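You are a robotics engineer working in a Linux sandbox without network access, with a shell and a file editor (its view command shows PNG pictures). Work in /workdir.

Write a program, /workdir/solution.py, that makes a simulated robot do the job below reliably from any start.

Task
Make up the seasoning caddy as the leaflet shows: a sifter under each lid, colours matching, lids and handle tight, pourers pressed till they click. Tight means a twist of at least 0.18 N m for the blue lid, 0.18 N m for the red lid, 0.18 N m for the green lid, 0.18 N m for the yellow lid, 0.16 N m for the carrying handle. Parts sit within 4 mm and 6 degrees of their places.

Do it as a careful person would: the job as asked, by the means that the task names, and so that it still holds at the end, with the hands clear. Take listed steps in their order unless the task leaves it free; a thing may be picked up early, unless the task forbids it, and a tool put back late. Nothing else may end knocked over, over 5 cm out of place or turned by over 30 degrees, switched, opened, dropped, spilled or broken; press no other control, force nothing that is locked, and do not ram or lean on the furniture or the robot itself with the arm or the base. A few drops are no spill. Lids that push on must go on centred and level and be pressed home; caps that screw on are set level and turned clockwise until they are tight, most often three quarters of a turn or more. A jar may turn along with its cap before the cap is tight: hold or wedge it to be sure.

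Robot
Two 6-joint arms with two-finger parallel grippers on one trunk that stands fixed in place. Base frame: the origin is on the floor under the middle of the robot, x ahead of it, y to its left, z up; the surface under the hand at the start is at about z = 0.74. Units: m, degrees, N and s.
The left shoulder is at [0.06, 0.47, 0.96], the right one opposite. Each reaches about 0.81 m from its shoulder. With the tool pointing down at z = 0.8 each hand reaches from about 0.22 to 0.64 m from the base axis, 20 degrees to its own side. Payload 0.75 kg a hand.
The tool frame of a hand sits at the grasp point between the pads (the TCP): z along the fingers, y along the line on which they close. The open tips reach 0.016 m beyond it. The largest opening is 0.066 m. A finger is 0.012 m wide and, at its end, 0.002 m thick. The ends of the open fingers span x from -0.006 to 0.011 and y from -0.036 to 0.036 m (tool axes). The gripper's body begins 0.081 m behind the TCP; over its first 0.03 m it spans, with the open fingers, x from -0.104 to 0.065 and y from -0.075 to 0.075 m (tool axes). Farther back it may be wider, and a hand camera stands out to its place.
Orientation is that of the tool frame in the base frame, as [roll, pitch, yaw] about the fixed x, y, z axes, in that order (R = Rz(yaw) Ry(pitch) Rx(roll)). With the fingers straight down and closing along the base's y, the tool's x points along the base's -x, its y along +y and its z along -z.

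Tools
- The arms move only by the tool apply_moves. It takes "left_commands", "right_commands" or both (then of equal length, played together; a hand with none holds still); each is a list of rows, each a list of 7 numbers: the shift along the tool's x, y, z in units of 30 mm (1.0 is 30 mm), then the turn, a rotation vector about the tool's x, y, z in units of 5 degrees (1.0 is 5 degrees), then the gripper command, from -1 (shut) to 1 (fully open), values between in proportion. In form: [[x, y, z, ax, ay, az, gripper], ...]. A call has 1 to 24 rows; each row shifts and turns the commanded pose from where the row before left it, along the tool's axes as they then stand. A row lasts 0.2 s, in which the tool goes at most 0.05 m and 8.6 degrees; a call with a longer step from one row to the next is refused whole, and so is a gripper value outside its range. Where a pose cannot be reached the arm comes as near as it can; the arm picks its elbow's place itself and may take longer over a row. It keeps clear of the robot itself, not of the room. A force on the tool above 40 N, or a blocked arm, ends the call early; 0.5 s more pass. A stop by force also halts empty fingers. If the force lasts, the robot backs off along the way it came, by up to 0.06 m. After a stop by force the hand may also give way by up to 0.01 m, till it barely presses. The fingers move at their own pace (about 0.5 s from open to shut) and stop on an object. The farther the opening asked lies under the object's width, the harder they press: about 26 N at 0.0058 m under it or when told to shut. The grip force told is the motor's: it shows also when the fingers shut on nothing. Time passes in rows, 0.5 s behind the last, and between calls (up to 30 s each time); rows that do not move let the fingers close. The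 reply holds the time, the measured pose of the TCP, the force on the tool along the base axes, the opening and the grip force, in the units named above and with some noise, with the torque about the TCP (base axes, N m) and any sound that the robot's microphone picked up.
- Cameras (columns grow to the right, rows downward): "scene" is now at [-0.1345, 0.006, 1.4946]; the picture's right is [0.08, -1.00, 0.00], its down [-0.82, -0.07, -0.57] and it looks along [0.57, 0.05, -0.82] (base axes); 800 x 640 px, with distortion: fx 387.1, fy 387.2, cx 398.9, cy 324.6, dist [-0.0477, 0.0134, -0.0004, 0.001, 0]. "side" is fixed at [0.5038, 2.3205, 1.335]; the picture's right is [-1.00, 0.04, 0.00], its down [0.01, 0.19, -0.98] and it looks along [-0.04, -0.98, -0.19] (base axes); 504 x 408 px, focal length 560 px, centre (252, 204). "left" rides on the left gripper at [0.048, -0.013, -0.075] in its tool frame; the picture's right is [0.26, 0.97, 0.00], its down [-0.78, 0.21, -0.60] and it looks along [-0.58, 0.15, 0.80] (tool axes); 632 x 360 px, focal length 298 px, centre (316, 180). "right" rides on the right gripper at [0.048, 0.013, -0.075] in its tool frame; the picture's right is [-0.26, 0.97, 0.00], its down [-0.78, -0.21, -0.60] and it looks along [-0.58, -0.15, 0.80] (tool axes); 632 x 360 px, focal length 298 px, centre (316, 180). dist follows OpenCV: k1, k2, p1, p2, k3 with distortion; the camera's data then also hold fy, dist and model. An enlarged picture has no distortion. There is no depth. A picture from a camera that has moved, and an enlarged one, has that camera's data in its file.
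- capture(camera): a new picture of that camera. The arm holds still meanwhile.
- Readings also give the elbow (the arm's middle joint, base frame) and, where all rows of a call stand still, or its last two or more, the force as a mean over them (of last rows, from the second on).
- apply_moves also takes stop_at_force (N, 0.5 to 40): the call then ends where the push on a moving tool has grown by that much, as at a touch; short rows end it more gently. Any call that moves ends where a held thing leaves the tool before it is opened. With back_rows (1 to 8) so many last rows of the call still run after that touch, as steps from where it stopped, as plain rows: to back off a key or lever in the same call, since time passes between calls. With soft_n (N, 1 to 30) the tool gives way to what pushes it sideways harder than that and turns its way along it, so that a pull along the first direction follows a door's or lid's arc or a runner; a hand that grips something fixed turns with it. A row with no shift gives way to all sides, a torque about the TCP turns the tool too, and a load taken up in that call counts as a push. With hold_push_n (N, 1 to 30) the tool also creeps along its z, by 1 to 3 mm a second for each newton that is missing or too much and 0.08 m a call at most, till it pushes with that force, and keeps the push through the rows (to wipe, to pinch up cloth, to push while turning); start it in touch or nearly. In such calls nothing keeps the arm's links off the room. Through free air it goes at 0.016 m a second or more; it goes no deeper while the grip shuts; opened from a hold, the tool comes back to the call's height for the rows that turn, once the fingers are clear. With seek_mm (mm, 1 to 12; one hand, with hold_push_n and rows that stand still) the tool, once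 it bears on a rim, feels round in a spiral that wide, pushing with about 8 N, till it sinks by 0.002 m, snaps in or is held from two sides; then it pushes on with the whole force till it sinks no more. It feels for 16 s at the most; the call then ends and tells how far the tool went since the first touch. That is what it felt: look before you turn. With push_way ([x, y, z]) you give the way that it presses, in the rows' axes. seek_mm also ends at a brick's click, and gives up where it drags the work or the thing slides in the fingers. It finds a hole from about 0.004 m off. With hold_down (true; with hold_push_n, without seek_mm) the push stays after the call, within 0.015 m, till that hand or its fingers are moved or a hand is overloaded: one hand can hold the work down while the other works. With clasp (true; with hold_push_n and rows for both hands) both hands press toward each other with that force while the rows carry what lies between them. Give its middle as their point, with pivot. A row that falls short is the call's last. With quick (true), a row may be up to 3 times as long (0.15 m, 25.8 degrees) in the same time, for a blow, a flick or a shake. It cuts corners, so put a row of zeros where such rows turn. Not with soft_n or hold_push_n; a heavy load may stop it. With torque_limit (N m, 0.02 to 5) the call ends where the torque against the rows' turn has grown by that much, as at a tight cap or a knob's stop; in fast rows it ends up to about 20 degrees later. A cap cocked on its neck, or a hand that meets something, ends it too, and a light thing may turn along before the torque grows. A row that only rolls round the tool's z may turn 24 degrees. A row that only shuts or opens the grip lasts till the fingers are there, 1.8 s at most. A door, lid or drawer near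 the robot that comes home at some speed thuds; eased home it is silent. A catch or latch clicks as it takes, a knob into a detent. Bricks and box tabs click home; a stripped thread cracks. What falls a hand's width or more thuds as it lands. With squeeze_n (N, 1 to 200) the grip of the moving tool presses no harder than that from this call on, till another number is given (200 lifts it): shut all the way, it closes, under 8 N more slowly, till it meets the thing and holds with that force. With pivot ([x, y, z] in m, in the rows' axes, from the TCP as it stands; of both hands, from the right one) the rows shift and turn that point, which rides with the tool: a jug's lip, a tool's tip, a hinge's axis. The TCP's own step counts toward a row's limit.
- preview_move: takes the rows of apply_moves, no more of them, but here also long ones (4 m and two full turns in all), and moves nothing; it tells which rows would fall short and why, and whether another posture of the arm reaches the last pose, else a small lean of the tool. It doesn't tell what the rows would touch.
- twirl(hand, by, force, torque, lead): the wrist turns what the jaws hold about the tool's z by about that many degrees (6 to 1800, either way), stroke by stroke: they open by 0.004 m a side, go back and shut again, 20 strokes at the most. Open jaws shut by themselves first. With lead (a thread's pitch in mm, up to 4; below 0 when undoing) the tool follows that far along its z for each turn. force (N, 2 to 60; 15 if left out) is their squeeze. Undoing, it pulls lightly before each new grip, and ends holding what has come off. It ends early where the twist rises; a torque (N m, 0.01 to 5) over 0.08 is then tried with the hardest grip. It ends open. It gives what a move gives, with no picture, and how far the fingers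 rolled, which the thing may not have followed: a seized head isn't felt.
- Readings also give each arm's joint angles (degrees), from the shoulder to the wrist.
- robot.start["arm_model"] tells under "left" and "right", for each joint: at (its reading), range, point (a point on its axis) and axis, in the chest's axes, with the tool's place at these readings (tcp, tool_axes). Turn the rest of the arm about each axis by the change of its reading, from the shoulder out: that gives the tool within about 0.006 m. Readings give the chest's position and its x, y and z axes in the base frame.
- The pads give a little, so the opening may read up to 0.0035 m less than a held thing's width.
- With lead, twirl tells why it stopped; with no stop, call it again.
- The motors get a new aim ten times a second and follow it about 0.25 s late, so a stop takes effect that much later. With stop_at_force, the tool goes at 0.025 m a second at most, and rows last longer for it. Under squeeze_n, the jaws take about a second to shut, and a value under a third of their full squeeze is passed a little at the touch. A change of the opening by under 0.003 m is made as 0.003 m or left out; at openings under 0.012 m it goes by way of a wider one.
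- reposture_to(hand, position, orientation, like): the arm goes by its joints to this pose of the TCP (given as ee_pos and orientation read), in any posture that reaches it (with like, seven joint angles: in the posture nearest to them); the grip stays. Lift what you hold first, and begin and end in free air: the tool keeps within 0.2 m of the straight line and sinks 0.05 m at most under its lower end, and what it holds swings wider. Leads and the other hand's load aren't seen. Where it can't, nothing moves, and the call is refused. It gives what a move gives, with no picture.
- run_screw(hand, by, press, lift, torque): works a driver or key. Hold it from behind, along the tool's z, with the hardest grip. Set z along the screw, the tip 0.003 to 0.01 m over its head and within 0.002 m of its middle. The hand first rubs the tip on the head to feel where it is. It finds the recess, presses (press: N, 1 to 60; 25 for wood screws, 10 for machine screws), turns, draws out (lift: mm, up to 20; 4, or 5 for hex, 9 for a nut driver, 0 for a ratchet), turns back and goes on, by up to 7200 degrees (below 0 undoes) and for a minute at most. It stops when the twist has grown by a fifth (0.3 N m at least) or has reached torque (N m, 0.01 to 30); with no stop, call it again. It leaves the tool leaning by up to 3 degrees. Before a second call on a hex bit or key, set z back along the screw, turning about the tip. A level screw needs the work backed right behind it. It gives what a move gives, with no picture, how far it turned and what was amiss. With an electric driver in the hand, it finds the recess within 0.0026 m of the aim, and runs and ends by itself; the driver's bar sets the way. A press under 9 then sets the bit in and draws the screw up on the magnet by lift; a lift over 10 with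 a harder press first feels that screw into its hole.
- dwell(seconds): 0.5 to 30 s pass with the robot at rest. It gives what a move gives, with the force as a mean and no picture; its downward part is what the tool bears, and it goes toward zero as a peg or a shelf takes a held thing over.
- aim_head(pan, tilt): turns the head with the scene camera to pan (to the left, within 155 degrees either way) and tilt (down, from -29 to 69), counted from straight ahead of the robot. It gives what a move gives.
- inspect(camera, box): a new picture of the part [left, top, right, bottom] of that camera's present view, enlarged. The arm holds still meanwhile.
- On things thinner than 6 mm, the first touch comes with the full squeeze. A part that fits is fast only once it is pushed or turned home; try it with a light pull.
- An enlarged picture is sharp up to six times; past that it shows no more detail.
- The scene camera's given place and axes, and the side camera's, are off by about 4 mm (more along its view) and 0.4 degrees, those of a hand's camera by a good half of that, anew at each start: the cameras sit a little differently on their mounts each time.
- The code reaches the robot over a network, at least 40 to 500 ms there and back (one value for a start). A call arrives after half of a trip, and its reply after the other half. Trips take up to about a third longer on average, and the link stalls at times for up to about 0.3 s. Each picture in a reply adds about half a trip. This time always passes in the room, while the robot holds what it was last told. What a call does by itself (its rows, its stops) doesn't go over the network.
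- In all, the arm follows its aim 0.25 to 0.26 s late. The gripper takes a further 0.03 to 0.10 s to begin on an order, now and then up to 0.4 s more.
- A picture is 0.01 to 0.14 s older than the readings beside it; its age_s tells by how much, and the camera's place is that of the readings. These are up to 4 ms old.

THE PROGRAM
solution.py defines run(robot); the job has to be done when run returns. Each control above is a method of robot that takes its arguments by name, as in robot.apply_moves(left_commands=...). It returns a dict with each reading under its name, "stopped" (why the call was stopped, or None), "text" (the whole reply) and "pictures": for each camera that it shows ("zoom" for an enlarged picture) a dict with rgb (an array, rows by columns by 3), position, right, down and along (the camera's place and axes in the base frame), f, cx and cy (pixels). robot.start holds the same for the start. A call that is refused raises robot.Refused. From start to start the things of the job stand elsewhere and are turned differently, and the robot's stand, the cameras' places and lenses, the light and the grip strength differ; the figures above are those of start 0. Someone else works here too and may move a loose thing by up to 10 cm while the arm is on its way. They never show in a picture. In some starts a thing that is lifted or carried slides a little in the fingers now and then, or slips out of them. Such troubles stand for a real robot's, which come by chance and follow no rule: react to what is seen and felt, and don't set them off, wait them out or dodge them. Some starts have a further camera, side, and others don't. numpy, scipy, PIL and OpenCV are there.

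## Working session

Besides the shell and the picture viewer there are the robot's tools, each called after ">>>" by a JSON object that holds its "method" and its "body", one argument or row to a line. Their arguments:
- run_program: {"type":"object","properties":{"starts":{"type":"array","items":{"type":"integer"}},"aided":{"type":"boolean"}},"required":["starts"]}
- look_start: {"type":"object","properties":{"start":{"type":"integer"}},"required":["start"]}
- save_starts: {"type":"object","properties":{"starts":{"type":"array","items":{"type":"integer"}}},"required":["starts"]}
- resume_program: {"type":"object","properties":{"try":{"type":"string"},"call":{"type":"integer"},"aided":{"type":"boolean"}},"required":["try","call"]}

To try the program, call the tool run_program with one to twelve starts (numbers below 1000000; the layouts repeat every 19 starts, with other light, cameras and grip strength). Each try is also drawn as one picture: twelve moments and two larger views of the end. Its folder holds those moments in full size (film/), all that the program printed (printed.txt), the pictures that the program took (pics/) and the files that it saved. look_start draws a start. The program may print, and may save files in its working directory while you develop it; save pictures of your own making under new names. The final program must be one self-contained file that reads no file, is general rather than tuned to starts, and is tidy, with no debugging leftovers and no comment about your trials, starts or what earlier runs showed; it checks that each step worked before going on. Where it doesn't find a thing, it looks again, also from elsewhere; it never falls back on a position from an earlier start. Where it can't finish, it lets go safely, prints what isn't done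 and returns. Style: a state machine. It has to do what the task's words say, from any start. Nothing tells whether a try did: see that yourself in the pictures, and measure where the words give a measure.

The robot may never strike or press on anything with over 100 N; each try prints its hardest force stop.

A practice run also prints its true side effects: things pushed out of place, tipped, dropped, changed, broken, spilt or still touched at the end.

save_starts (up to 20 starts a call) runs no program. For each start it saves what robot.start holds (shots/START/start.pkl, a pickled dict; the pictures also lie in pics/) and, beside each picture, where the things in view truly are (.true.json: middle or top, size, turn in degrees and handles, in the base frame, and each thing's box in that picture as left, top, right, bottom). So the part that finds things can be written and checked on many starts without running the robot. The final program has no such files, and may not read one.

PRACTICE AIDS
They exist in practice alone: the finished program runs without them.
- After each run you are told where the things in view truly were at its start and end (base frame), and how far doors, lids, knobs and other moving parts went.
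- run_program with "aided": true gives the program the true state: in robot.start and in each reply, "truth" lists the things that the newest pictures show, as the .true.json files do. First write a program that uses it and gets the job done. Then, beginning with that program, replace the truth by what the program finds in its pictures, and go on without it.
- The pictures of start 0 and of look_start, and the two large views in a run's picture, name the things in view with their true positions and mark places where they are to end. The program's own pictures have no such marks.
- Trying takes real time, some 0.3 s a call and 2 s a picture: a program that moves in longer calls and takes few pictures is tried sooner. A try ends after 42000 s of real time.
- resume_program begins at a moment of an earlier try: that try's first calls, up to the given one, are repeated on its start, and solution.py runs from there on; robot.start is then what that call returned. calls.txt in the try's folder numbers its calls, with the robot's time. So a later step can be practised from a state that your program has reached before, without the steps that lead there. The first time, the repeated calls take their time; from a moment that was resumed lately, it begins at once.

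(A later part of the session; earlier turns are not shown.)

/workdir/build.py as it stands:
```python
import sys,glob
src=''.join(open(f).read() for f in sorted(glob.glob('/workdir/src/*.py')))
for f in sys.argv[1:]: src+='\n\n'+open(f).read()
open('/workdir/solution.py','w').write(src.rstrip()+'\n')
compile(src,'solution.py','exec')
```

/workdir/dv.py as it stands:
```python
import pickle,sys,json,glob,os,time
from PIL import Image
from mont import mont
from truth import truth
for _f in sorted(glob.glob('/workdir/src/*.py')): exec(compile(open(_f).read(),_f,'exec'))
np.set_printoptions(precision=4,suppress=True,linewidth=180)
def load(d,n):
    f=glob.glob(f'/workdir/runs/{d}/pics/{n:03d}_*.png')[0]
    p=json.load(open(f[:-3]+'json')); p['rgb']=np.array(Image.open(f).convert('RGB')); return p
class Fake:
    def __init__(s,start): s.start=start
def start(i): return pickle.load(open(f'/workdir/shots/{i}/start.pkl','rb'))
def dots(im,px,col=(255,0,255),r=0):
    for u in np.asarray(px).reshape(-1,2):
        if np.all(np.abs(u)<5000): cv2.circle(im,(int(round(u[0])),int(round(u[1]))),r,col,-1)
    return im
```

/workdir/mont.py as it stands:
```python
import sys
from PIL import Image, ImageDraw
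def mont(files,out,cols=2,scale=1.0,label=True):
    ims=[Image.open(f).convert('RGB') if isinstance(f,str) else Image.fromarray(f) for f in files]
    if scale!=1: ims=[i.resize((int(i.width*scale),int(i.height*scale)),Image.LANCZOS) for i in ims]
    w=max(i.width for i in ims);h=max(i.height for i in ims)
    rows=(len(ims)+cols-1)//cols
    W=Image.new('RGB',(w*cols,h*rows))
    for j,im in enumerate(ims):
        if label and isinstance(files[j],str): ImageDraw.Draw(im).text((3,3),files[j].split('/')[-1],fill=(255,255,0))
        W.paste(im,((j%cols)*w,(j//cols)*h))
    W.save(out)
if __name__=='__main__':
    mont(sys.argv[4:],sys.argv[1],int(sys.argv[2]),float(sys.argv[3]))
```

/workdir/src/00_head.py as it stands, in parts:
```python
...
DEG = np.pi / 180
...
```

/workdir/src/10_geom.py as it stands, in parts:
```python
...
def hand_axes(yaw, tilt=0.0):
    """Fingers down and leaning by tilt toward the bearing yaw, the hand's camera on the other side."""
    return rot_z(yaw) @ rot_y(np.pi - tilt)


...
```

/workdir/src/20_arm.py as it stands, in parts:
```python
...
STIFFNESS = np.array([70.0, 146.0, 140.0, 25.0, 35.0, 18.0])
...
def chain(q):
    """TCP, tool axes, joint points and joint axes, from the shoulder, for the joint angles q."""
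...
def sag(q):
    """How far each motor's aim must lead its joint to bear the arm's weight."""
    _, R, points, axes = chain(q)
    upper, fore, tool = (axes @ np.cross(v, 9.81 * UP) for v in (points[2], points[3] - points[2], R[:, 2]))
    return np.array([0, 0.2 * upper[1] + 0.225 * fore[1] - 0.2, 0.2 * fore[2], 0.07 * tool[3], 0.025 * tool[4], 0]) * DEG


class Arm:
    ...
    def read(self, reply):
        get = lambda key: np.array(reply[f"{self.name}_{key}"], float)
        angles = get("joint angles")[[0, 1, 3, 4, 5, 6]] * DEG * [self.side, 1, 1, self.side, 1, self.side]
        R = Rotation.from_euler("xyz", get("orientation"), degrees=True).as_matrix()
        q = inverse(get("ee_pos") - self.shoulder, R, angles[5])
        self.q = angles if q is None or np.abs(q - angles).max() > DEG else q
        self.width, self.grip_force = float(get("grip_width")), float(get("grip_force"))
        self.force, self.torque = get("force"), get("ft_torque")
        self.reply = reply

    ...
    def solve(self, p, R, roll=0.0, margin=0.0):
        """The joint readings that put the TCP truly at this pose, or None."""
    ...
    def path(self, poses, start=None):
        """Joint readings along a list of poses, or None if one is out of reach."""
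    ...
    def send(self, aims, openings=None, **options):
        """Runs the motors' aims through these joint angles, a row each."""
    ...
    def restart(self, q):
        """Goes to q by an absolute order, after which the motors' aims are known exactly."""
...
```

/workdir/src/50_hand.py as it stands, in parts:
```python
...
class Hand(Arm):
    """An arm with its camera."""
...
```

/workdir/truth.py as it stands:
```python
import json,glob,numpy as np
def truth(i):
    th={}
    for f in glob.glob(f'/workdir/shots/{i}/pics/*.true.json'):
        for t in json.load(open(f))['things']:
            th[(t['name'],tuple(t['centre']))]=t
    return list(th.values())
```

>>> {"method": "run_program", "body": {
  "starts": [0]
}}

```text
start 0: the program ran to its end; ended at 214 s after 130 calls; force stops 0; side effects: none; picture: runs/008_start0/film.png
truly, at the start (base frame, m): bamboo caddy middle [0.448, -0.01, 0.761], turned -170.0 degrees; salt jar middle [0.466, 0.286, 0.779], turned 54.0 degrees; sifter middle [0.468, -0.296, 0.749], turned -125.0 degrees; chilli jar middle [0.309, 0.276, 0.775], turned -66.0 degrees; sifter middle [0.37, -0.37, 0.749], turned 69.0 degrees; pepper jar middle [0.398, 0.29, 0.779], turned -90.0 degrees; sifter middle [0.372, -0.442, 0.749], turned 88.0 degrees; cumin jar middle [0.488, 0.375, 0.779], turned -90.0 degrees; sifter middle [0.328, -0.295, 0.745], turned 90.0 degrees; soy cruet middle [0.555, 0.277, 0.796], turned 126.0 degrees; vinegar cruet middle [0.561, 0.371, 0.796], turned -94.0 degrees; toothpick holder middle [0.555, 0.214, 0.774], turned -81.0 degrees; blue lid middle [0.592, -0.358, 0.755], turned -87.0 degrees; red lid middle [0.573, -0.435, 0.755], turned -90.0 degrees; green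 lid middle [0.488, -0.435, 0.755], turned -90.0 degrees; yellow lid middle [0.515, -0.372, 0.755], turned 86.0 degrees
truly, at the end (base frame, m): bamboo caddy middle [0.448, -0.01, 0.761], turned -170.0 degrees; salt jar middle [0.466, 0.286, 0.779], turned 54.0 degrees; sifter middle [0.468, -0.296, 0.749], turned -125.0 degrees; chilli jar middle [0.309, 0.276, 0.775], turned -66.0 degrees; sifter middle [0.37, -0.37, 0.749], turned 69.0 degrees; pepper jar middle [0.398, 0.29, 0.779], turned -90.0 degrees; sifter middle [0.372, -0.442, 0.749], turned 88.0 degrees; cumin jar middle [0.488, 0.375, 0.779], turned -90.0 degrees; sifter middle [0.328, -0.295, 0.745], turned 90.0 degrees; soy cruet middle [0.555, 0.277, 0.796], turned 126.0 degrees; vinegar cruet middle [0.561, 0.371, 0.796], turned -94.0 degrees; toothpick holder middle [0.555, 0.214, 0.774], turned -81.0 degrees; blue lid middle [0.592, -0.358, 0.755], turned -87.0 degrees; red lid middle [0.573, -0.435, 0.755], turned -90.0 degrees; green lid middle [0.488, -0.435, 0.755], turned -90.0 degrees; yellow lid middle [0.515, -0.372, 0.755], turned 86.0 degrees
2295  0.2611] [-4.0101 -0.8607  6.0362] [-0.3469  0.0812  0.0821]
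right 8 scatter 0.41 [ 0.105   0.1403  1.5989  1.1151 -1.0752] [ 2.1408 -5.367   1.4023] [ 0.3644  0.1432 -0.0519] [ 0.132  -0.9659 -2.4564] [0.1314 0.0378 0.031 ]
l [-2.4 -0.6  0.2] [-2.  -0.3  0.9] creep [ 0.02  0.12  0.01 -0.05 -0.05 -0.05] [np.float64(5.24), np.float64(0.94), np.float64(0.86), np.float64(1.61)] [ 0.08 -0.18  0.19 -0.08  0.23  0.18]
l [0.7 0.3 1.4] [-1.8  1.   2.3] creep [-0.03  0.11  0.15  0.01 -0.25 -0.04] [np.float64(5.94), np.float64(3.81), np.float64(2.52), np.float64(4.29)] [-0.03  0.21  0.34 -0.08  0.11 -0.3 ]
l [-2.1 -2.2  2.9] [-1.2 -1.4  2.7] creep [ 0.05  0.03  0.15 -0.   -0.18  0.04] [np.float64(0.79), np.float64(2.06), np.float64(3.5), np.float64(3.02)] [ 0.09 -0.35 -0.03 -0.17 -0.25  0.1 ]
l [-1.7  1.3  0.6] [-0.7  0.2  2.2] creep [-0.02  0.05  0.05 -0.09 -0.04  0.11] [np.float64(5.45), np.float64(1.52), np.float64(2.09), np.float64(2.12)] [-0.01 -0.22  0.01 -0.11 -0.08  0.2 ]
l [ 0.7  0.7 -0.6] [1.5 0.1 1. ] creep [-0.03 -0.01  0.2  -0.   -0.19 -0.02] [np.float64(0.58), np.float64(1.59), np.float64(0.86), np.float64(1.01)] [-0.05 -0.02  0.02 -0.11  0.15  0.08]
l [-0.1  0.7  0.2] [-0.9  0.6  1.4] creep [ 0.03  0.05  0.08 -0.12 -0.09  0.1 ] [np.float64(4.93), np.float64(1.48), np.float64(1.06), np.float64(2.35)] [-0.2   0.02  0.17 -0.08  0.02 -0.32]
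r [ 0.1 -1.5 -0.8] [ 1.3 -0.6  1.4] creep [ 0.04  0.11  0.14 -0.   -0.25  0.04] [np.float64(2.25), np.float64(1.24), np.float64(0.77), np.float64(1.33)] [-0.    0.19 -0.36 -0.02  0.04  0.06]
r [ 0.4 -2.1  2.5] [1.9 0.5 1.5] creep [-0.03 -0.06  0.37 -0.01 -0.21 -0.02] [np.float64(2.55), np.float64(1.1), np.float64(1.19), np.float64(0.73)] [ 0.07 -0.02 -0.07 -0.1   0.16  0.45]
r [1.  0.1 0.1] [ 1.1 -0.  -0.7] creep [-0.03  0.15  0.1   0.18 -0.14 -0.02] [np.float64(1.1), np.float64(2.11), np.float64(0.72), np.float64(1.2)] [-0.03 -0.18  0.48  0.09 -0.37  0.26]
r [-1.  -0.7 -0.4] [-0.1 -1.6  1.6] creep [ 0.03  0.1  -0.06  0.01  0.05  0.03] [np.float64(5.26), np.float64(2.04), np.float64(0.61), np.float64(1.97)] [-0.01  0.03  0.15 -0.    0.28 -0.02]
r [-1.3 -1.4  2.1] [-0.1 -0.8  1.9] creep [-0.04  0.03  0.08  0.09 -0.06 -0.05] [np.float64(1.33), np.float64(0.51), np.float64(1.42), np.float64(1.29)] [ 0.02 -0.02  0.19 -0.17 -0.5  -0.17]
r [2.1 0.3 0.7] [0.1 0.1 1.6] creep [-0.06  0.12  0.07  0.12 -0.14 -0.12] [np.float64(1.09), np.float64(1.12), np.float64(1.05), np.float64(0.72)] [ 0.05 -0.05 -0.03 -0.27 -0.02  0.3 ]
```

```bash
cd /workdir; head -c 600 runs/008_start0/printed.txt; cat > exp/e6.py <<'E'
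def run(robot):
    a=Hand(robot,'left'); b=Hand(robot,'right'); b.restart(b.rest)
    q=a.solve(np.array([.40,.1,.93]),hand_axes(-45*DEG)); a.restart(q)
    L=[]
    def log(tag): L.append((tag,a.reply['t'],a.aim.copy(),a.q.copy(),dict(a.reply)))
    def wait(n):
        for k in range(n): a.read(robot.dwell(seconds=0.5)); log('dwell')
    log('start'); wait(8)
    for j in (1,2,0,4,3,5):
        for d in (1.5,.2,.2,-.2,-.2,-.4,-.4,-.4,-.4,-.4,-.2,.4,.4):
            a.send([a.aim+np.eye(6)[j]*d*DEG]); log(f'j{j} {d}'); wait(3 if j<3 else 1)
    pickle.dump(L,open('log.pkl','wb'))
E
python3 build.py exp/base.py exp/e6.py
```

```text
caddy [ 0.4426 -0.0104  0.765 ] 189.89596969694563 0.8005634 1.0
left 8 scatter 0.41 [ 0.1785  0.1837 -0.7312 -1.0221  0.2539] [-10.2552   0.6503   2.2046] [-0.0969 -0.2295  0.2611] [-4.0101 -0.8607  6.0362] [-0.3469  0.0812  0.0821]
right 8 scatter 0.41 [ 0.105   0.1403  1.5989  1.1151 -1.0752] [ 2.1408 -5.367   1.4023] [ 0.3644  0.1432 -0.0519] [ 0.132  -0.9659 -2.4564] [0.1314 0.0378 0.031 ]
l [-2.4 -0.6  0.2] [-2.  -0.3  0.9] creep [ 0.02  0.12  0.01 -0.05 -0.05 -0.05] [np.float64(5.24), np.float64(0.94), np.float64(0.86), np.float64(1.61)] [ 0.08 -0.18  0.19 -0.08  0.23  0.18]
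l [0.7 0.3 
```

>>> {"method": "run_program", "body": {
  "starts": [0]
}}

```text
start 0: the program ran to its end; ended at 287 s after 244 calls; force stops 0; side effects: none; picture: runs/009_start0/film.png
truly, at the start (base frame, m): bamboo caddy middle [0.448, -0.01, 0.761], turned -170.0 degrees; salt jar middle [0.466, 0.286, 0.779], turned 54.0 degrees; sifter middle [0.468, -0.296, 0.749], turned -125.0 degrees; chilli jar middle [0.309, 0.276, 0.775], turned -66.0 degrees; sifter middle [0.37, -0.37, 0.749], turned 69.0 degrees; pepper jar middle [0.398, 0.29, 0.779], turned -90.0 degrees; sifter middle [0.372, -0.442, 0.749], turned 88.0 degrees; cumin jar middle [0.488, 0.375, 0.779], turned -90.0 degrees; sifter middle [0.328, -0.295, 0.745], turned 90.0 degrees; soy cruet middle [0.555, 0.277, 0.796], turned 126.0 degrees; vinegar cruet middle [0.561, 0.371, 0.796], turned -94.0 degrees; toothpick holder middle [0.555, 0.214, 0.774], turned -81.0 degrees; blue lid middle [0.592, -0.358, 0.755], turned -87.0 degrees; red lid middle [0.573, -0.435, 0.755], turned -90.0 degrees; green lid middle [0.488, -0.435, 0.755], turned -90.0 degrees; yellow lid middle [0.515, -0.372, 0.755], turned 86.0 degrees
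truly, at the end (base frame, m): bamboo caddy middle [0.448, -0.01, 0.761], turned -170.0 degrees; salt jar middle [0.466, 0.286, 0.779], turned 54.0 degrees; sifter middle [0.468, -0.296, 0.749], turned -125.0 degrees; chilli jar middle [0.309, 0.276, 0.775], turned -66.0 degrees; sifter middle [0.37, -0.37, 0.749], turned 69.0 degrees; pepper jar middle [0.398, 0.29, 0.779], turned -90.0 degrees; sifter middle [0.372, -0.442, 0.749], turned 88.0 degrees; cumin jar middle [0.488, 0.375, 0.779], turned -90.0 degrees; sifter middle [0.328, -0.295, 0.745], turned 90.0 degrees; soy cruet middle [0.555, 0.277, 0.796], turned 126.0 degrees; vinegar cruet middle [0.561, 0.371, 0.796], turned -94.0 degrees; toothpick holder middle [0.555, 0.214, 0.774], turned -81.0 degrees; blue lid middle [0.592, -0.358, 0.755], turned -87.0 degrees; red lid middle [0.573, -0.435, 0.755], turned -90.0 degrees; green lid middle [0.488, -0.435, 0.755], turned -90.0 degrees; yellow lid middle [0.515, -0.372, 0.755], turned 86.0 degrees
```

```bash
cd /workdir; cat > tmp/t.py <<'E'
import sys; sys.path.insert(0,'/workdir')
from dv import *
L=pickle.load(open('runs/009_start0/log.pkl','rb'))
q0=L[0][3]; p0=np.array(L[0][4]['left_ee_pos']); a0=L[0][2]
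for tag,t,aim,q,r in L[:9]: print(tag,t,((q-q0)/DEG).round(2),((np.array(r['left_ee_pos'])-p0)*1e3).round(1),r['left_joint angles'])
print('lead',(a0-q0)/DEG, sag(q0)/DEG)
k=9
while k<len(L):
    tag=L[k][0]; j=int(tag[1]); n=4 if j<3 else 2
    B=L[k:k+n]
    print(tag.ljust(8),'aim %.2f'%((B[0][2]-a0)[j]/DEG),' '.join('%.2f'%((b[3]-q0)[j]/DEG) for b in B),'| others',((B[-1][3]-q0)/DEG).round(2), 'dt %.2f'%(B[1][1]-B[0][1]))
    k+=n
E
python3 tmp/t.py
```

```text
start 3.9 [0. 0. 0. 0. 0. 0.] [0. 0. 0.] [47.6, 32.5, 0.0, 68.1, 0.0, 79.9, 2.8]
dwell 5.2 [ 0.05 -0.06  0.08 -0.1  -0.02  0.06] [-0.1  0.2  0.1] [47.6, 32.4, 0.0, 68.2, 0.0, 79.9, 2.7]
dwell 6.5 [ 0.05 -0.08  0.09 -0.1  -0.02  0.07] [-0.1  0.3  0.2] [47.6, 32.4, 0.0, 68.2, 0.0, 79.9, 2.7]
dwell 7.7 [ 0.05 -0.11  0.13 -0.1  -0.03  0.07] [-0.2  0.4  0.3] [47.6, 32.4, 0.0, 68.3, 0.0, 79.9, 2.7]
dwell 9.1 [ 0.06 -0.13  0.15 -0.1  -0.02  0.08] [-0.2  0.5  0.4] [47.6, 32.3, 0.0, 68.3, 0.0, 79.9, 2.7]
dwell 10.3 [ 0.09 -0.11  0.07 -0.1   0.03  0.11] [0.1 0.6 0.6] [47.6, 32.3, 0.0, 68.3, 0.0, 79.9, 2.7]
dwell 11.6 [ 0.1  -0.13  0.09 -0.1   0.04  0.12] [0.1 0.7 0.7] [47.6, 32.3, 0.0, 68.4, 0.0, 79.9, 2.7]
dwell 12.8 [ 0.11 -0.15  0.1  -0.1   0.04  0.13] [0.1 0.8 0.8] [47.6, 32.3, 0.0, 68.4, 0.0, 79.9, 2.7]
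dwell 14.1 [ 0.12 -0.18  0.11 -0.1   0.06  0.13] [0.1 0.9 1. ] [47.6, 32.2, 0.0, 68.4, 0.0, 79.9, 2.7]
lead [ 0.2225 -2.1792  0.2174 -0.0762 -0.3798  0.4358] [ 0.     -1.2654 -0.5784  0.0009  0.0022  0.    ]
j1 1.5   aim 1.50 -0.11 -0.03 -0.00 0.00 | others [ 0.09  0.    0.26  0.   -0.27  0.09] dt 1.20
j1 0.2   aim 1.70 -0.03 -0.05 0.02 0.02 | others [ 0.08  0.02  0.58 -0.   -0.49  0.08] dt 1.20
j1 0.2   aim 1.90 0.01 0.06 0.04 0.09 | others [ 0.09  0.09  0.73 -0.01 -0.51  0.09] dt 1.30
j1 -0.2  aim 1.70 0.10 0.10 0.13 0.14 | others [ 0.12  0.14  0.69 -0.03 -0.24  0.12] dt 1.30
j1 -0.2  aim 1.50 0.13 0.12 0.11 0.18 | others [ 0.12  0.18  0.71 -0.02 -0.39  0.12] dt 1.30
j1 -0.4  aim 1.10 0.14 0.10 0.14 0.10 | others [ 0.12  0.1   0.72 -0.04 -0.02  0.13] dt 1.20
j1 -0.4  aim 0.70 0.10 0.15 0.12 0.11 | others [ 0.11  0.11  0.67 -0.02 -0.38  0.11] dt 1.30
j1 -0.4  aim 0.30 -0.11 -0.15 -0.15 -0.19 | others [ 0.13 -0.19  0.92 -0.   -0.62  0.13] dt 1.20
j1 -0.4  aim -0.10 -0.26 -0.31 -0.31 -0.41 | others [ 0.14 -0.41  0.95 -0.01 -0.35  0.14] dt 1.30
j1 -0.4  aim -0.50 -0.95 -0.97 -0.98 -1.09 | others [ 0.18 -1.09  1.05 -0.07 -0.66  0.19] dt 1.20
j1 -0.2  aim -0.70 -1.05 -1.13 -1.16 -1.15 | others [ 0.12 -1.15  0.92  0.03 -0.37  0.12] dt 1.20
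j1 0.4   aim -0.30 -1.21 -1.17 -1.24 -1.21 | others [ 0.16 -1.21  0.89 -0.07 -0.28  0.17] dt 1.30
j1 0.4   aim 0.10 -1.14 -1.22 -1.22 -1.22 | others [ 0.16 -1.22  0.87 -0.06 -0.46  0.17] dt 1.20
j2 1.5   aim 1.50 1.52 1.74 1.82 1.89 | others [ 0.17 -1.23  1.89 -0.12 -0.37  0.09] dt 1.30
j2 0.2   aim 1.70 2.04 2.04 2.14 2.19 | others [ 0.17 -1.2   2.19 -0.13 -0.5   0.1 ] dt 1.20
j2 0.2   aim 1.90 2.44 2.44 2.44 2.44 | others [ 0.16 -1.19  2.44 -0.05 -0.15  0.26] dt 1.30
j2 -0.2  aim 1.70 2.32 2.38 2.39 2.45 | others [ 0.18 -1.19  2.45 -0.14 -0.37  0.3 ] dt 1.20
j2 -0.2  aim 1.50 2.43 2.39 2.35 2.42 | others [ 0.18 -1.2   2.42 -0.14 -0.32  0.3 ] dt 1.30
j2 -0.4  aim 1.10 2.29 2.23 2.30 2.24 | others [ 0.22 -1.15  2.24  0.07 -0.39  0.31] dt 1.20
j2 -0.4  aim 0.70 1.80 1.78 1.70 1.66 | others [ 0.22 -1.1   1.66 -0.01 -0.25  0.32] dt 1.30
j2 -0.4  aim 0.30 1.41 1.38 1.35 1.27 | others [ 0.2  -1.11  1.27  0.   -0.16  0.3 ] dt 1.30
j2 -0.4  aim -0.10 0.95 0.99 0.99 0.96 | others [ 0.23 -1.15  0.96 -0.07 -0.51  0.35] dt 1.20
j2 -0.4  aim -0.50 0.56 0.49 0.41 0.32 | others [ 0.21 -1.08  0.32 -0.06 -0.04  0.32] dt 1.30
j2 -0.2  aim -0.70 -0.07 -0.05 -0.11 -0.18 | others [ 0.22 -1.04 -0.18 -0.05  0.22  0.33] dt 1.20
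j2 0.4   aim -0.30 0.09 0.21 0.27 0.34 | others [ 0.2  -1.12  0.34 -0.04 -0.52  0.3 ] dt 1.30
j2 0.4   aim 0.10 0.48 0.78 0.71 0.77 | others [ 0.19 -1.16  0.77 -0.16 -0.52  0.32] dt 1.20
j0 1.5   aim 1.50 1.54 1.57 1.57 1.58 | others [ 1.58 -1.08  0.8  -0.06 -0.52  0.39] dt 1.30
j0 0.2   aim 1.70 1.69 1.73 1.74 1.76 | others [ 1.76 -1.18  0.97 -0.06 -0.59  0.37] dt 1.20
j0 0.2   aim 1.90 1.83 1.84 1.84 1.85 | others [ 1.85 -1.17  0.95 -0.06 -0.58  0.36] dt 1.30
j0 -0.2  aim 1.70 1.86 1.86 1.86 1.87 | others [ 1.87 -1.09  0.77 -0.07 -0.39  0.38] dt 1.20
j0 -0.2  aim 1.50 1.88 1.86 1.86 1.86 | others [ 1.86 -1.12  0.82 -0.07 -0.41  0.37] dt 1.30
j0 -0.4  aim 1.10 1.53 1.51 1.51 1.49 | others [ 1.49 -1.2   0.94  0.03 -0.44  0.39] dt 1.20
j0 -0.4  aim 0.70 1.04 1.04 1.03 1.01 | others [ 1.01 -1.09  0.73  0.13 -0.24  0.39] dt 1.20
j0 -0.4  aim 0.30 1.01 0.99 0.98 0.96 | others [ 0.96 -1.08  0.71 -0.28 -0.15  0.31] dt 1.30
j0 -0.4  aim -0.10 0.45 0.40 0.40 0.38 | others [ 0.38 -1.13  0.74 -0.18 -0.12  0.41] dt 1.20
j0 -0.4  aim -0.50 0.03 -0.06 -0.08 -0.09 | others [-0.09 -1.06  0.67 -0.07 -0.31  0.43] dt 1.30
j0 -0.2  aim -0.70 -0.13 -0.16 -0.17 -0.18 | others [-0.18 -1.11  0.77 -0.07 -0.36  0.43] dt 1.30
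j0 0.4   aim -0.30 -0.19 -0.18 -0.18 -0.18 | others [-0.18 -1.03  0.65 -0.07 -0.23  0.43] dt 1.20
j0 0.4   aim 0.10 -0.09 -0.05 -0.05 -0.03 | others [-0.03 -1.09  0.82  0.03 -0.33  0.46] dt 1.30
j4 1.5   aim 1.50 0.82 0.75 | others [-0.01 -1.12  0.96 -0.12  0.75  0.41] dt 1.30
j4 0.2   aim 1.70 0.93 0.89 | others [ 0.02 -1.11  0.92 -0.13  0.89  0.35] dt 1.20
j4 0.2   aim 1.90 1.77 1.82 | others [ 0.07 -1.12  0.89 -0.17  1.82  0.4 ] dt 1.20
j4 -0.2  aim 1.70 1.23 1.21 | others [ 0.05 -1.09  0.88  0.06  1.21  0.44] dt 1.30
j4 -0.2  aim 1.50 1.21 1.22 | others [ 0.06 -1.07  0.86  0.06  1.22  0.35] dt 1.20
j4 -0.4  aim 1.10 1.13 1.13 | others [ 0.09 -1.06  0.83  0.07  1.13  0.38] dt 1.20
j4 -0.4  aim 0.70 0.67 0.54 | others [ 0.13 -1.04  0.79 -0.31  0.54  0.48] dt 1.30
j4 -0.4  aim 0.30 -0.03 -0.05 | others [ 0.14 -1.13  0.87 -0.08 -0.05  0.55] dt 1.30
j4 -0.4  aim -0.10 -0.12 -0.11 | others [ 0.15 -1.06  0.77 -0.08 -0.11  0.46] dt 1.30
j4 -0.4  aim -0.50 -0.61 -0.60 | others [ 0.13 -1.02  0.72  0.04 -0.6   0.42] dt 1.20
j4 -0.2  aim -0.70 -0.61 -0.72 | others [ 0.18 -1.06  0.78 -0.06 -0.72  0.49] dt 1.30
j4 0.4   aim -0.30 -0.99 -1.04 | others [ 0.17 -1.01  0.85 -0.05 -1.04  0.48] dt 1.30
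j4 0.4   aim 0.10 -0.70 -0.74 | others [ 0.18 -1.13  1.06 -0.17 -0.74  0.51] dt 1.30
j3 1.5   aim 1.50 1.35 1.35 | others [ 0.21 -1.09  1.03  1.35 -0.38  0.56] dt 1.20
j3 0.2   aim 1.70 1.35 1.35 | others [ 0.22 -1.08  0.99  1.35 -0.35  0.47] dt 1.30
j3 0.2   aim 1.90 1.85 1.86 | others [ 0.22 -1.15  1.09  1.86 -0.47  0.48] dt 1.30
j3 -0.2  aim 1.70 1.86 1.86 | others [ 0.23 -1.13  1.08  1.86 -0.48  0.48] dt 1.30
j3 -0.2  aim 1.50 1.45 1.44 | others [ 0.19 -1.05  0.95  1.44 -0.24  0.43] dt 1.20
j3 -0.4  aim 1.10 1.03 0.93 | others [ 0.23 -1.09  0.97  0.93 -0.15  0.47] dt 1.30
j3 -0.4  aim 0.70 0.93 0.93 | others [ 0.22 -1.03  0.85  0.93 -0.09  0.45] dt 1.30
j3 -0.4  aim 0.30 0.53 0.53 | others [ 0.21 -1.05  0.83  0.53 -0.26  0.51] dt 1.30
j3 -0.4  aim -0.10 0.12 0.12 | others [ 0.2  -1.06  0.81  0.12 -0.15  0.48] dt 1.20
j3 -0.4  aim -0.50 -0.39 -0.39 | others [ 0.24 -1.04  0.82 -0.39 -0.2   0.51] dt 1.30
j3 -0.2  aim -0.70 -0.79 -0.79 | others [ 0.21 -1.07  0.85 -0.79 -0.21  0.45] dt 1.30
j3 0.4   aim -0.30 -0.28 -0.28 | others [ 0.2  -1.06  0.87 -0.28 -0.21  0.45] dt 1.30
j3 0.4   aim 0.10 -0.28 -0.28 | others [ 0.21 -1.05  0.84 -0.28 -0.2   0.46] dt 1.20
j5 1.5   aim 1.50 1.43 1.78 | others [ 0.23 -1.    0.76 -0.28 -0.07  1.78] dt 1.30
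j5 0.2   aim 1.70 1.78 1.78 | others [ 0.23 -1.06  0.86 -0.28 -0.21  1.78] dt 1.30
j5 0.2   aim 1.90 1.97 1.97 | others [ 0.24 -1.06  0.83 -0.18 -0.08  1.97] dt 1.20
j5 -0.2  aim 1.70 2.00 2.01 | others [ 0.27 -0.98  0.63 -0.18  0.25  2.01] dt 1.30
j5 -0.2  aim 1.50 1.94 1.95 | others [ 0.26 -1.06  0.82  0.03 -0.56  1.95] dt 1.30
j5 -0.4  aim 1.10 1.87 1.87 | others [ 0.26 -1.06  0.76 -0.08 -0.01  1.87] dt 1.30
j5 -0.4  aim 0.70 1.76 1.76 | others [ 0.25 -1.03  0.76 -0.07 -0.34  1.76] dt 1.20
j5 -0.4  aim 0.30 1.05 1.05 | others [ 0.25 -1.02  0.78  0.03 -0.36  1.05] dt 1.20
j5 -0.4  aim -0.10 1.05 0.99 | others [ 0.22 -0.98  0.7   0.13 -0.22  0.99] dt 1.30
j5 -0.4  aim -0.50 0.20 0.20 | others [ 0.24 -0.95  0.63  0.23 -0.17  0.2 ] dt 1.20
j5 -0.2  aim -0.70 0.25 0.08 | others [ 0.26 -1.02  0.73 -0.08 -0.22  0.08] dt 1.20
j5 0.4   aim -0.30 0.05 0.01 | others [ 0.23 -0.97  0.65  0.12 -0.07  0.01] dt 1.30
j5 0.4   aim 0.10 0.35 0.35 | others [ 0.26 -1.03  0.9   0.03 -0.57  0.35] dt 1.30
```

```bash
cd /workdir; cat > tmp/t.py <<'E'
import sys; sys.path.insert(0,'/workdir')
from dv import *
L=pickle.load(open('runs/009_start0/log.pkl','rb'))
sh=Hand(Fake(start(0)),'left').shoulder
def J(r): return np.array(r['left_joint angles'])[[0,1,3,4,5,6]]*DEG*[-1,1,1,-1,1,-1]
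E=np.array([np.array(r['left_ee_pos'])-sh-chain(J(r))[0] for *_,r in L]); print(E.mean(0)*1e3,E.std(0)*1e3)
def fuse(r):
    q=J(r); p,R,pts,ax=chain(q); Jp=np.cross(ax,p-pts).T
    return q+Jp.T@np.linalg.solve(Jp@Jp.T+np.eye(3)*(0.00005/(0.029*DEG))**2,np.array(r['left_ee_pos'])-sh-p)
q0=fuse(L[0][4]); a0=L[0][2]
def tau(r):
    q=J(r); p,R,pts,ax=chain(q)
    F=np.array(r.get('left_mean force',r['left_force'])); T=np.array(r['left_ft_torque'])
    return np.r_[np.cross(ax[:3],pts[3]-pts[:3])@F,ax[3:]@T]
k=9
while k<len(L):
    tag=L[k][0]; j=int(tag[1]); n=4 if j<3 else 2
    B=L[k:k+n]; q=fuse(B[1][4])
    print(tag.ljust(8),'aim %5.2f'%((B[0][2]-a0)[j]/DEG),' '.join('%5.2f'%((fuse(b[4])-q0)[j]/DEG) for b in B),'| lead',((B[1][2]-q-sag(q))/DEG).round(2),'tau/K',(-tau(B[1][4])/STIFFNESS/DEG).round(2))
    k+=n
E
python3 tmp/t.py | cut -c1-150 | awk 'NR<=41 || (NR>=54 && NR<=66)'
```

```text
[ 0.1075 -0.2974 -0.1588] [0.2673 0.2272 0.3048]
j1 1.5   aim  1.50 -0.15 -0.09 -0.07 -0.05 | lead [ 0.12  0.64  0.49 -0.02 -0.1   0.27] tau/K [0.14 0.49 0.1  0.08 0.08 0.06]
j1 0.2   aim  1.70 -0.06 -0.04 -0.05 -0.02 | lead [0.12 0.79 0.26 0.02 0.09 0.27] tau/K [-0.01  0.5   0.49  0.13 -0.24 -0.  ]
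j1 0.2   aim  1.90 -0.01  0.01  0.03  0.02 | lead [ 0.1   0.94  0.09 -0.09  0.19  0.27] tau/K [-0.14  0.55  0.29  0.09  0.08 -0.13]
j1 -0.2  aim  1.70  0.04  0.04  0.09  0.10 | lead [ 0.13  0.71 -0.   -0.08  0.11  0.27] tau/K [0.14 0.37 0.04 0.16 0.17 0.09]
j1 -0.2  aim  1.50  0.13  0.13  0.14  0.12 | lead [ 0.13  0.42  0.1  -0.08  0.01  0.27] tau/K [ 0.1   0.22 -0.08 -0.08 -0.22  0.13]
j1 -0.4  aim  1.10  0.11  0.10  0.09  0.11 | lead [ 0.12  0.06  0.05 -0.08 -0.45  0.27] tau/K [ 0.2  -0.   -0.49 -0.21  0.24  0.1 ]
j1 -0.4  aim  0.70  0.08  0.07  0.05  0.01 | lead [ 0.12 -0.32  0.1  -0.08  0.07  0.27] tau/K [-0.   -0.68  0.35 -0.08 -0.25  0.13]
j1 -0.4  aim  0.30 -0.17 -0.19 -0.20 -0.27 | lead [ 0.1  -0.46 -0.12 -0.09  0.28  0.27] tau/K [ 0.08 -0.98  0.23 -0.08 -0.04  0.  ]
j1 -0.4  aim -0.10 -0.30 -0.32 -0.35 -0.41 | lead [ 0.06 -0.73 -0.13 -0.   -0.09  0.27] tau/K [ 0.08 -0.98 -0.24  0.07 -0.04 -0.  ]
j1 -0.4  aim -0.50 -1.00 -1.03 -1.06 -1.09 | lead [ 0.05 -0.42 -0.14 -0.01  0.19  0.27] tau/K [-0.06 -0.95  0.22  0.11 -0.22 -0.09]
j1 -0.2  aim -0.70 -1.11 -1.15 -1.18 -1.19 | lead [ 0.11 -0.5  -0.17 -0.09  0.04  0.27] tau/K [-0.14 -0.84 -0.26  0.09  0.18 -0.06]
j1 0.4   aim -0.30 -1.22 -1.23 -1.23 -1.24 | lead [ 0.06 -0.03 -0.12 -0.01 -0.13  0.27] tau/K [ 0.09 -0.24 -0.28 -0.13  0.18  0.1 ]
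j1 0.4   aim  0.10 -1.23 -1.23 -1.23 -1.25 | lead [ 0.06  0.37 -0.04 -0.01  0.03  0.27] tau/K [ 0.09  0.04  0.06 -0.13 -0.24  0.13]
j2 1.5   aim  1.50  1.64  1.85  1.87  1.86 | lead [ 0.04  0.4   0.5   0.09 -0.08  0.27] tau/K [-0.    0.05  0.39  0.12 -0.04  0.13]
j2 0.2   aim  1.70  2.05  2.16  2.23  2.24 | lead [0.04 0.37 0.39 0.09 0.07 0.27] tau/K [ 0.11  0.04  0.42  0.06 -0.16  0.09]
j2 0.2   aim  1.90  2.45  2.45  2.45  2.45 | lead [ 0.06  0.34  0.3  -0.01 -0.31  0.07] tau/K [ 0.04  0.19 -0.13  0.18  0.17  0.44]
j2 -0.2  aim  1.70  2.45  2.47  2.47  2.53 | lead [ 0.07  0.36  0.08 -0.   -0.03  0.07] tau/K [-0.   -0.12  0.28 -0.13 -0.18  0.04]
j2 -0.2  aim  1.50  2.52  2.47  2.46  2.44 | lead [ 0.01  0.35 -0.12  0.12 -0.13  0.07] tau/K [ 0.05  0.08 -0.35 -0.08  0.19  0.1 ]
j2 -0.4  aim  1.10  2.41  2.35  2.34  2.32 | lead [-0.03  0.32 -0.4  -0.1   0.    0.07] tau/K [-0.15 -0.04 -0.21  0.14 -0.19 -0.13]
j2 -0.4  aim  0.70  1.91  1.83  1.81  1.75 | lead [ 0.02  0.3  -0.27 -0.08 -0.07  0.07] tau/K [ 0.03  0.12 -0.47 -0.14  0.11 -0.03]
j2 -0.4  aim  0.30  1.55  1.43  1.38  1.36 | lead [ 0.    0.32 -0.27 -0.09 -0.17  0.07] tau/K [-0.    0.03 -0.59 -0.13 -0.03 -0.03]
j2 -0.4  aim -0.10  1.06  1.03  1.03  1.02 | lead [ 0.02  0.33 -0.28 -0.08  0.12  0.07] tau/K [-0.09 -0.13  0.07 -0.15 -0.14  0.03]
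j2 -0.4  aim -0.50  0.55  0.53  0.47  0.40 | lead [ 0.03  0.35 -0.18 -0.08 -0.29  0.07] tau/K [-0.01  0.23 -0.52 -0.04  0.14  0.03]
j2 -0.2  aim -0.70  0.04  0.01 -0.07 -0.09 | lead [-0.01  0.28  0.14  0.01 -0.54  0.07] tau/K [ 0.06  0.21 -0.32 -0.08 -0.14  0.06]
j2 0.4   aim -0.30  0.21  0.30  0.36  0.37 | lead [0.   0.26 0.26 0.01 0.1  0.07] tau/K [-0.1  -0.07  0.43 -0.09 -0.14 -0.03]
j2 0.4   aim  0.10  0.56  0.71  0.77  0.78 | lead [0.02 0.3  0.24 0.12 0.07 0.07] tau/K [ 0.18 -0.06  0.44 -0.11 -0.22  0.13]
j0 1.5   aim  1.50  1.51  1.53  1.53  1.55 | lead [ 0.16  0.27  0.13 -0.01  0.16  0.07] tau/K [ 0.06 -0.11  0.35  0.09 -0.13  0.06]
j0 0.2   aim  1.70  1.67  1.70  1.71  1.73 | lead [0.19 0.31 0.02 0.01 0.13 0.07] tau/K [ 0.25 -0.16  0.13  0.05  0.08  0.29]
j0 0.2   aim  1.90  1.80  1.81  1.81  1.82 | lead [ 0.28  0.33  0.    0.    0.11 -0.03] tau/K [ 0.38 -0.05 -0.09  0.    0.16  0.29]
j0 -0.2  aim  1.70  1.82  1.83  1.83  1.84 | lead [ 0.06  0.32  0.01 -0.01  0.12 -0.03] tau/K [ 0.08  0.05 -0.16 -0.01  0.22  0.1 ]
j0 -0.2  aim  1.50  1.85  1.83  1.83  1.82 | lead [-0.14  0.29  0.09 -0.01  0.02 -0.03] tau/K [-0.14 -0.04  0.01  0.08  0.05 -0.13]
j0 -0.4  aim  1.10  1.50  1.49  1.49  1.47 | lead [-0.2   0.34  0.05 -0.09 -0.05 -0.03] tau/K [-0.37  0.17 -0.2   0.08  0.22 -0.19]
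j0 -0.4  aim  0.70  1.01  1.01  1.00  0.99 | lead [-0.12  0.3   0.11 -0.2  -0.07 -0.03] tau/K [-0.24  0.04 -0.01 -0.01  0.05 -0.32]
j0 -0.4  aim  0.30  0.98  0.96  0.96  0.93 | lead [-0.47  0.28  0.1   0.22 -0.17 -0.03] tau/K [-0.12  0.08 -0.25 -0.08  0.18  0.19]
j0 -0.4  aim -0.10  0.41  0.38  0.37  0.36 | lead [-0.29  0.29  0.17  0.12 -0.3  -0.03] tau/K [-0.25  0.26 -0.27  0.18  0.17  0.19]
j0 -0.4  aim -0.50  0.00 -0.09 -0.10 -0.11 | lead [-0.22  0.25  0.24  0.   -0.08 -0.03] tau/K [-0.31 -0.05  0.06  0.18  0.13  0.13]
j0 -0.2  aim -0.70 -0.16 -0.19 -0.20 -0.21 | lead [-0.32  0.24  0.22  0.   -0.08 -0.03] tau/K [-0.24  0.03  0.07  0.11  0.12 -0.1 ]
j0 0.4   aim -0.30 -0.21 -0.21 -0.21 -0.21 | lead [ 0.1   0.24  0.2   0.01 -0.1  -0.03] tau/K [ 0.07 -0.03  0.03  0.14  0.04  0.25]
j0 0.4   aim  0.10 -0.13 -0.08 -0.08 -0.06 | lead [ 0.37  0.26  0.12 -0.1  -0.09 -0.03] tau/K [ 0.25 -0.06  0.15  0.12  0.09 -0.13]
j4 1.5   aim  1.50  0.72  0.77 | lead [ 0.3   0.26 -0.    0.11  0.28 -0.03] tau/K [ 0.15 -0.35  0.21 -0.11  0.16 -0.06]
j3 1.5   aim  1.50  1.42  1.43 | lead [ 0.11  0.24 -0.07  0.06  0.02 -0.13] tau/K [ 0.03 -0.03 -0.21  0.08  0.16 -0.15]
j3 0.2   aim  1.70  1.43  1.40 | lead [ 0.09  0.22 -0.02  0.29 -0.01 -0.13] tau/K [ 0.12  0.04 -0.07  0.12  0.14  0.04]
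j3 0.2   aim  1.90  1.89  1.90 | lead [ 0.09  0.27 -0.1  -0.02  0.08 -0.13] tau/K [-0.05 -0.11  0.15  0.09 -0.19 -0.01]
j3 -0.2  aim  1.70  1.90  1.99 | lead [ 0.11  0.26 -0.1  -0.31  0.09 -0.13] tau/K [-0.07 -0.16  0.21  0.17 -0.19 -0.14]
j3 -0.2  aim  1.50  1.49  1.49 | lead [ 0.12  0.25 -0.09 -0.    0.   -0.13] tau/K [ 0.04  0.07 -0.28 -0.06  0.2   0.11]
j3 -0.4  aim  1.10  1.09  1.00 | lead [ 0.08  0.23 -0.01  0.09 -0.21 -0.13] tau/K [ 0.23  0.15 -0.43 -0.01  0.11  0.2 ]
j3 -0.4  aim  0.70  1.00  1.00 | lead [ 0.1   0.22  0.02 -0.3  -0.18 -0.13] tau/K [-0.03  0.12 -0.09 -0.21 -0.16 -0.07]
j3 -0.4  aim  0.30  0.60  0.59 | lead [ 0.1   0.26  0.03 -0.29  0.01 -0.13] tau/K [-0.08  0.06 -0.01 -0.17 -0.19 -0.16]
j3 -0.4  aim -0.10  0.19  0.19 | lead [ 0.12  0.24  0.08 -0.29 -0.12 -0.13] tau/K [-0.17  0.06 -0.1  -0.06  0.17 -0.03]
j3 -0.4  aim -0.50 -0.30 -0.30 | lead [ 0.08  0.21  0.09 -0.19 -0.1  -0.13] tau/K [-0.03  0.    0.05 -0.17 -0.03  0.13]
j3 -0.2  aim -0.70 -0.71 -0.71 | lead [ 0.11  0.23  0.08  0.02 -0.12 -0.13] tau/K [ 0.13 -0.05 -0.1  -0.09  0.21  0.12]
j3 0.4   aim -0.30 -0.22 -0.21 | lead [ 0.11  0.22  0.07 -0.08 -0.12 -0.13] tau/K [ 0.    0.    0.14  0.09 -0.18 -0.09]
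j3 0.4   aim  0.10 -0.21 -0.21 | lead [ 0.11  0.22  0.08  0.32 -0.11 -0.13] tau/K [ 0.15  0.13 -0.16  0.07  0.01  0.19]
```

```bash
cd /workdir; python3 - <<'E'
s=open('src/20_arm.py').read()
old=s[s.index('        R = Rotation.from_euler("xyz", get("orientation")'):s.index('        self.width, self.grip_force')]
new='''        # The TCP's reading is finer than the rounded joint readings, so it sharpens them.
        p, _, points, axes = chain(angles)
        J = np.cross(axes, p - points).T
        self.q = angles + J.T @ np.linalg.solve(J @ J.T + 0.01 * np.eye(3), get("ee_pos") - self.shoulder - p)
'''
s=s.replace(old,new); open('src/20_arm.py','w').write(s)
E
cat > exp/e6.py <<'E'
def run(robot):
    a=Hand(robot,'left'); b=Hand(robot,'right'); b.restart(b.rest)
    q=a.solve(np.array([.40,.1,.93]),hand_axes(-45*DEG)); a.restart(q)
    L=[]
    def log(tag): L.append((tag,a.reply['t'],a.aim.copy(),a.q.copy(),dict(a.reply)))
    log('start')
    for k in range(8): a.send([a.aim]); log('zero1')
    for k in range(5): a.send([a.aim]*5); log('zero5')
    for k in range(30): a.send([a.aim+np.eye(6)[4]*0.05*DEG]); log('q5')
    for k in range(20): a.send([a.aim+np.eye(6)[5]*0.1*DEG]); log('q6')
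    pickle.dump(L,open('log.pkl','wb'))
E
python3 build.py exp/base.py exp/e6.py
```

```text
(no output)
```

>>> {"method": "run_program", "body": {
  "starts": [0]
}}

```text
start 0: the program ran to its end; ended at 70 s after 65 calls; force stops 0; side effects: none; picture: runs/010_start0/film.png
truly, at the start (base frame, m): bamboo caddy middle [0.448, -0.01, 0.761], turned -170.0 degrees; salt jar middle [0.466, 0.286, 0.779], turned 54.0 degrees; sifter middle [0.468, -0.296, 0.749], turned -125.0 degrees; chilli jar middle [0.309, 0.276, 0.775], turned -66.0 degrees; sifter middle [0.37, -0.37, 0.749], turned 69.0 degrees; pepper jar middle [0.398, 0.29, 0.779], turned -90.0 degrees; sifter middle [0.372, -0.442, 0.749], turned 88.0 degrees; cumin jar middle [0.488, 0.375, 0.779], turned -90.0 degrees; sifter middle [0.328, -0.295, 0.745], turned 90.0 degrees; soy cruet middle [0.555, 0.277, 0.796], turned 126.0 degrees; vinegar cruet middle [0.561, 0.371, 0.796], turned -94.0 degrees; toothpick holder middle [0.555, 0.214, 0.774], turned -81.0 degrees; blue lid middle [0.592, -0.358, 0.755], turned -87.0 degrees; red lid middle [0.573, -0.435, 0.755], turned -90.0 degrees; green lid middle [0.488, -0.435, 0.755], turned -90.0 degrees; yellow lid middle [0.515, -0.372, 0.755], turned 86.0 degrees
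truly, at the end (base frame, m): bamboo caddy middle [0.448, -0.01, 0.761], turned -170.0 degrees; salt jar middle [0.466, 0.286, 0.779], turned 54.0 degrees; sifter middle [0.468, -0.296, 0.749], turned -125.0 degrees; chilli jar middle [0.309, 0.276, 0.775], turned -66.0 degrees; sifter middle [0.37, -0.37, 0.749], turned 69.0 degrees; pepper jar middle [0.398, 0.29, 0.779], turned -90.0 degrees; sifter middle [0.372, -0.442, 0.749], turned 88.0 degrees; cumin jar middle [0.488, 0.375, 0.779], turned -90.0 degrees; sifter middle [0.328, -0.295, 0.745], turned 90.0 degrees; soy cruet middle [0.555, 0.277, 0.796], turned 126.0 degrees; vinegar cruet middle [0.561, 0.371, 0.796], turned -94.0 degrees; toothpick holder middle [0.555, 0.214, 0.774], turned -81.0 degrees; blue lid middle [0.592, -0.358, 0.755], turned -87.0 degrees; red lid middle [0.573, -0.435, 0.755], turned -90.0 degrees; green lid middle [0.488, -0.435, 0.755], turned -90.0 degrees; yellow lid middle [0.515, -0.372, 0.755], turned 86.0 degrees
```

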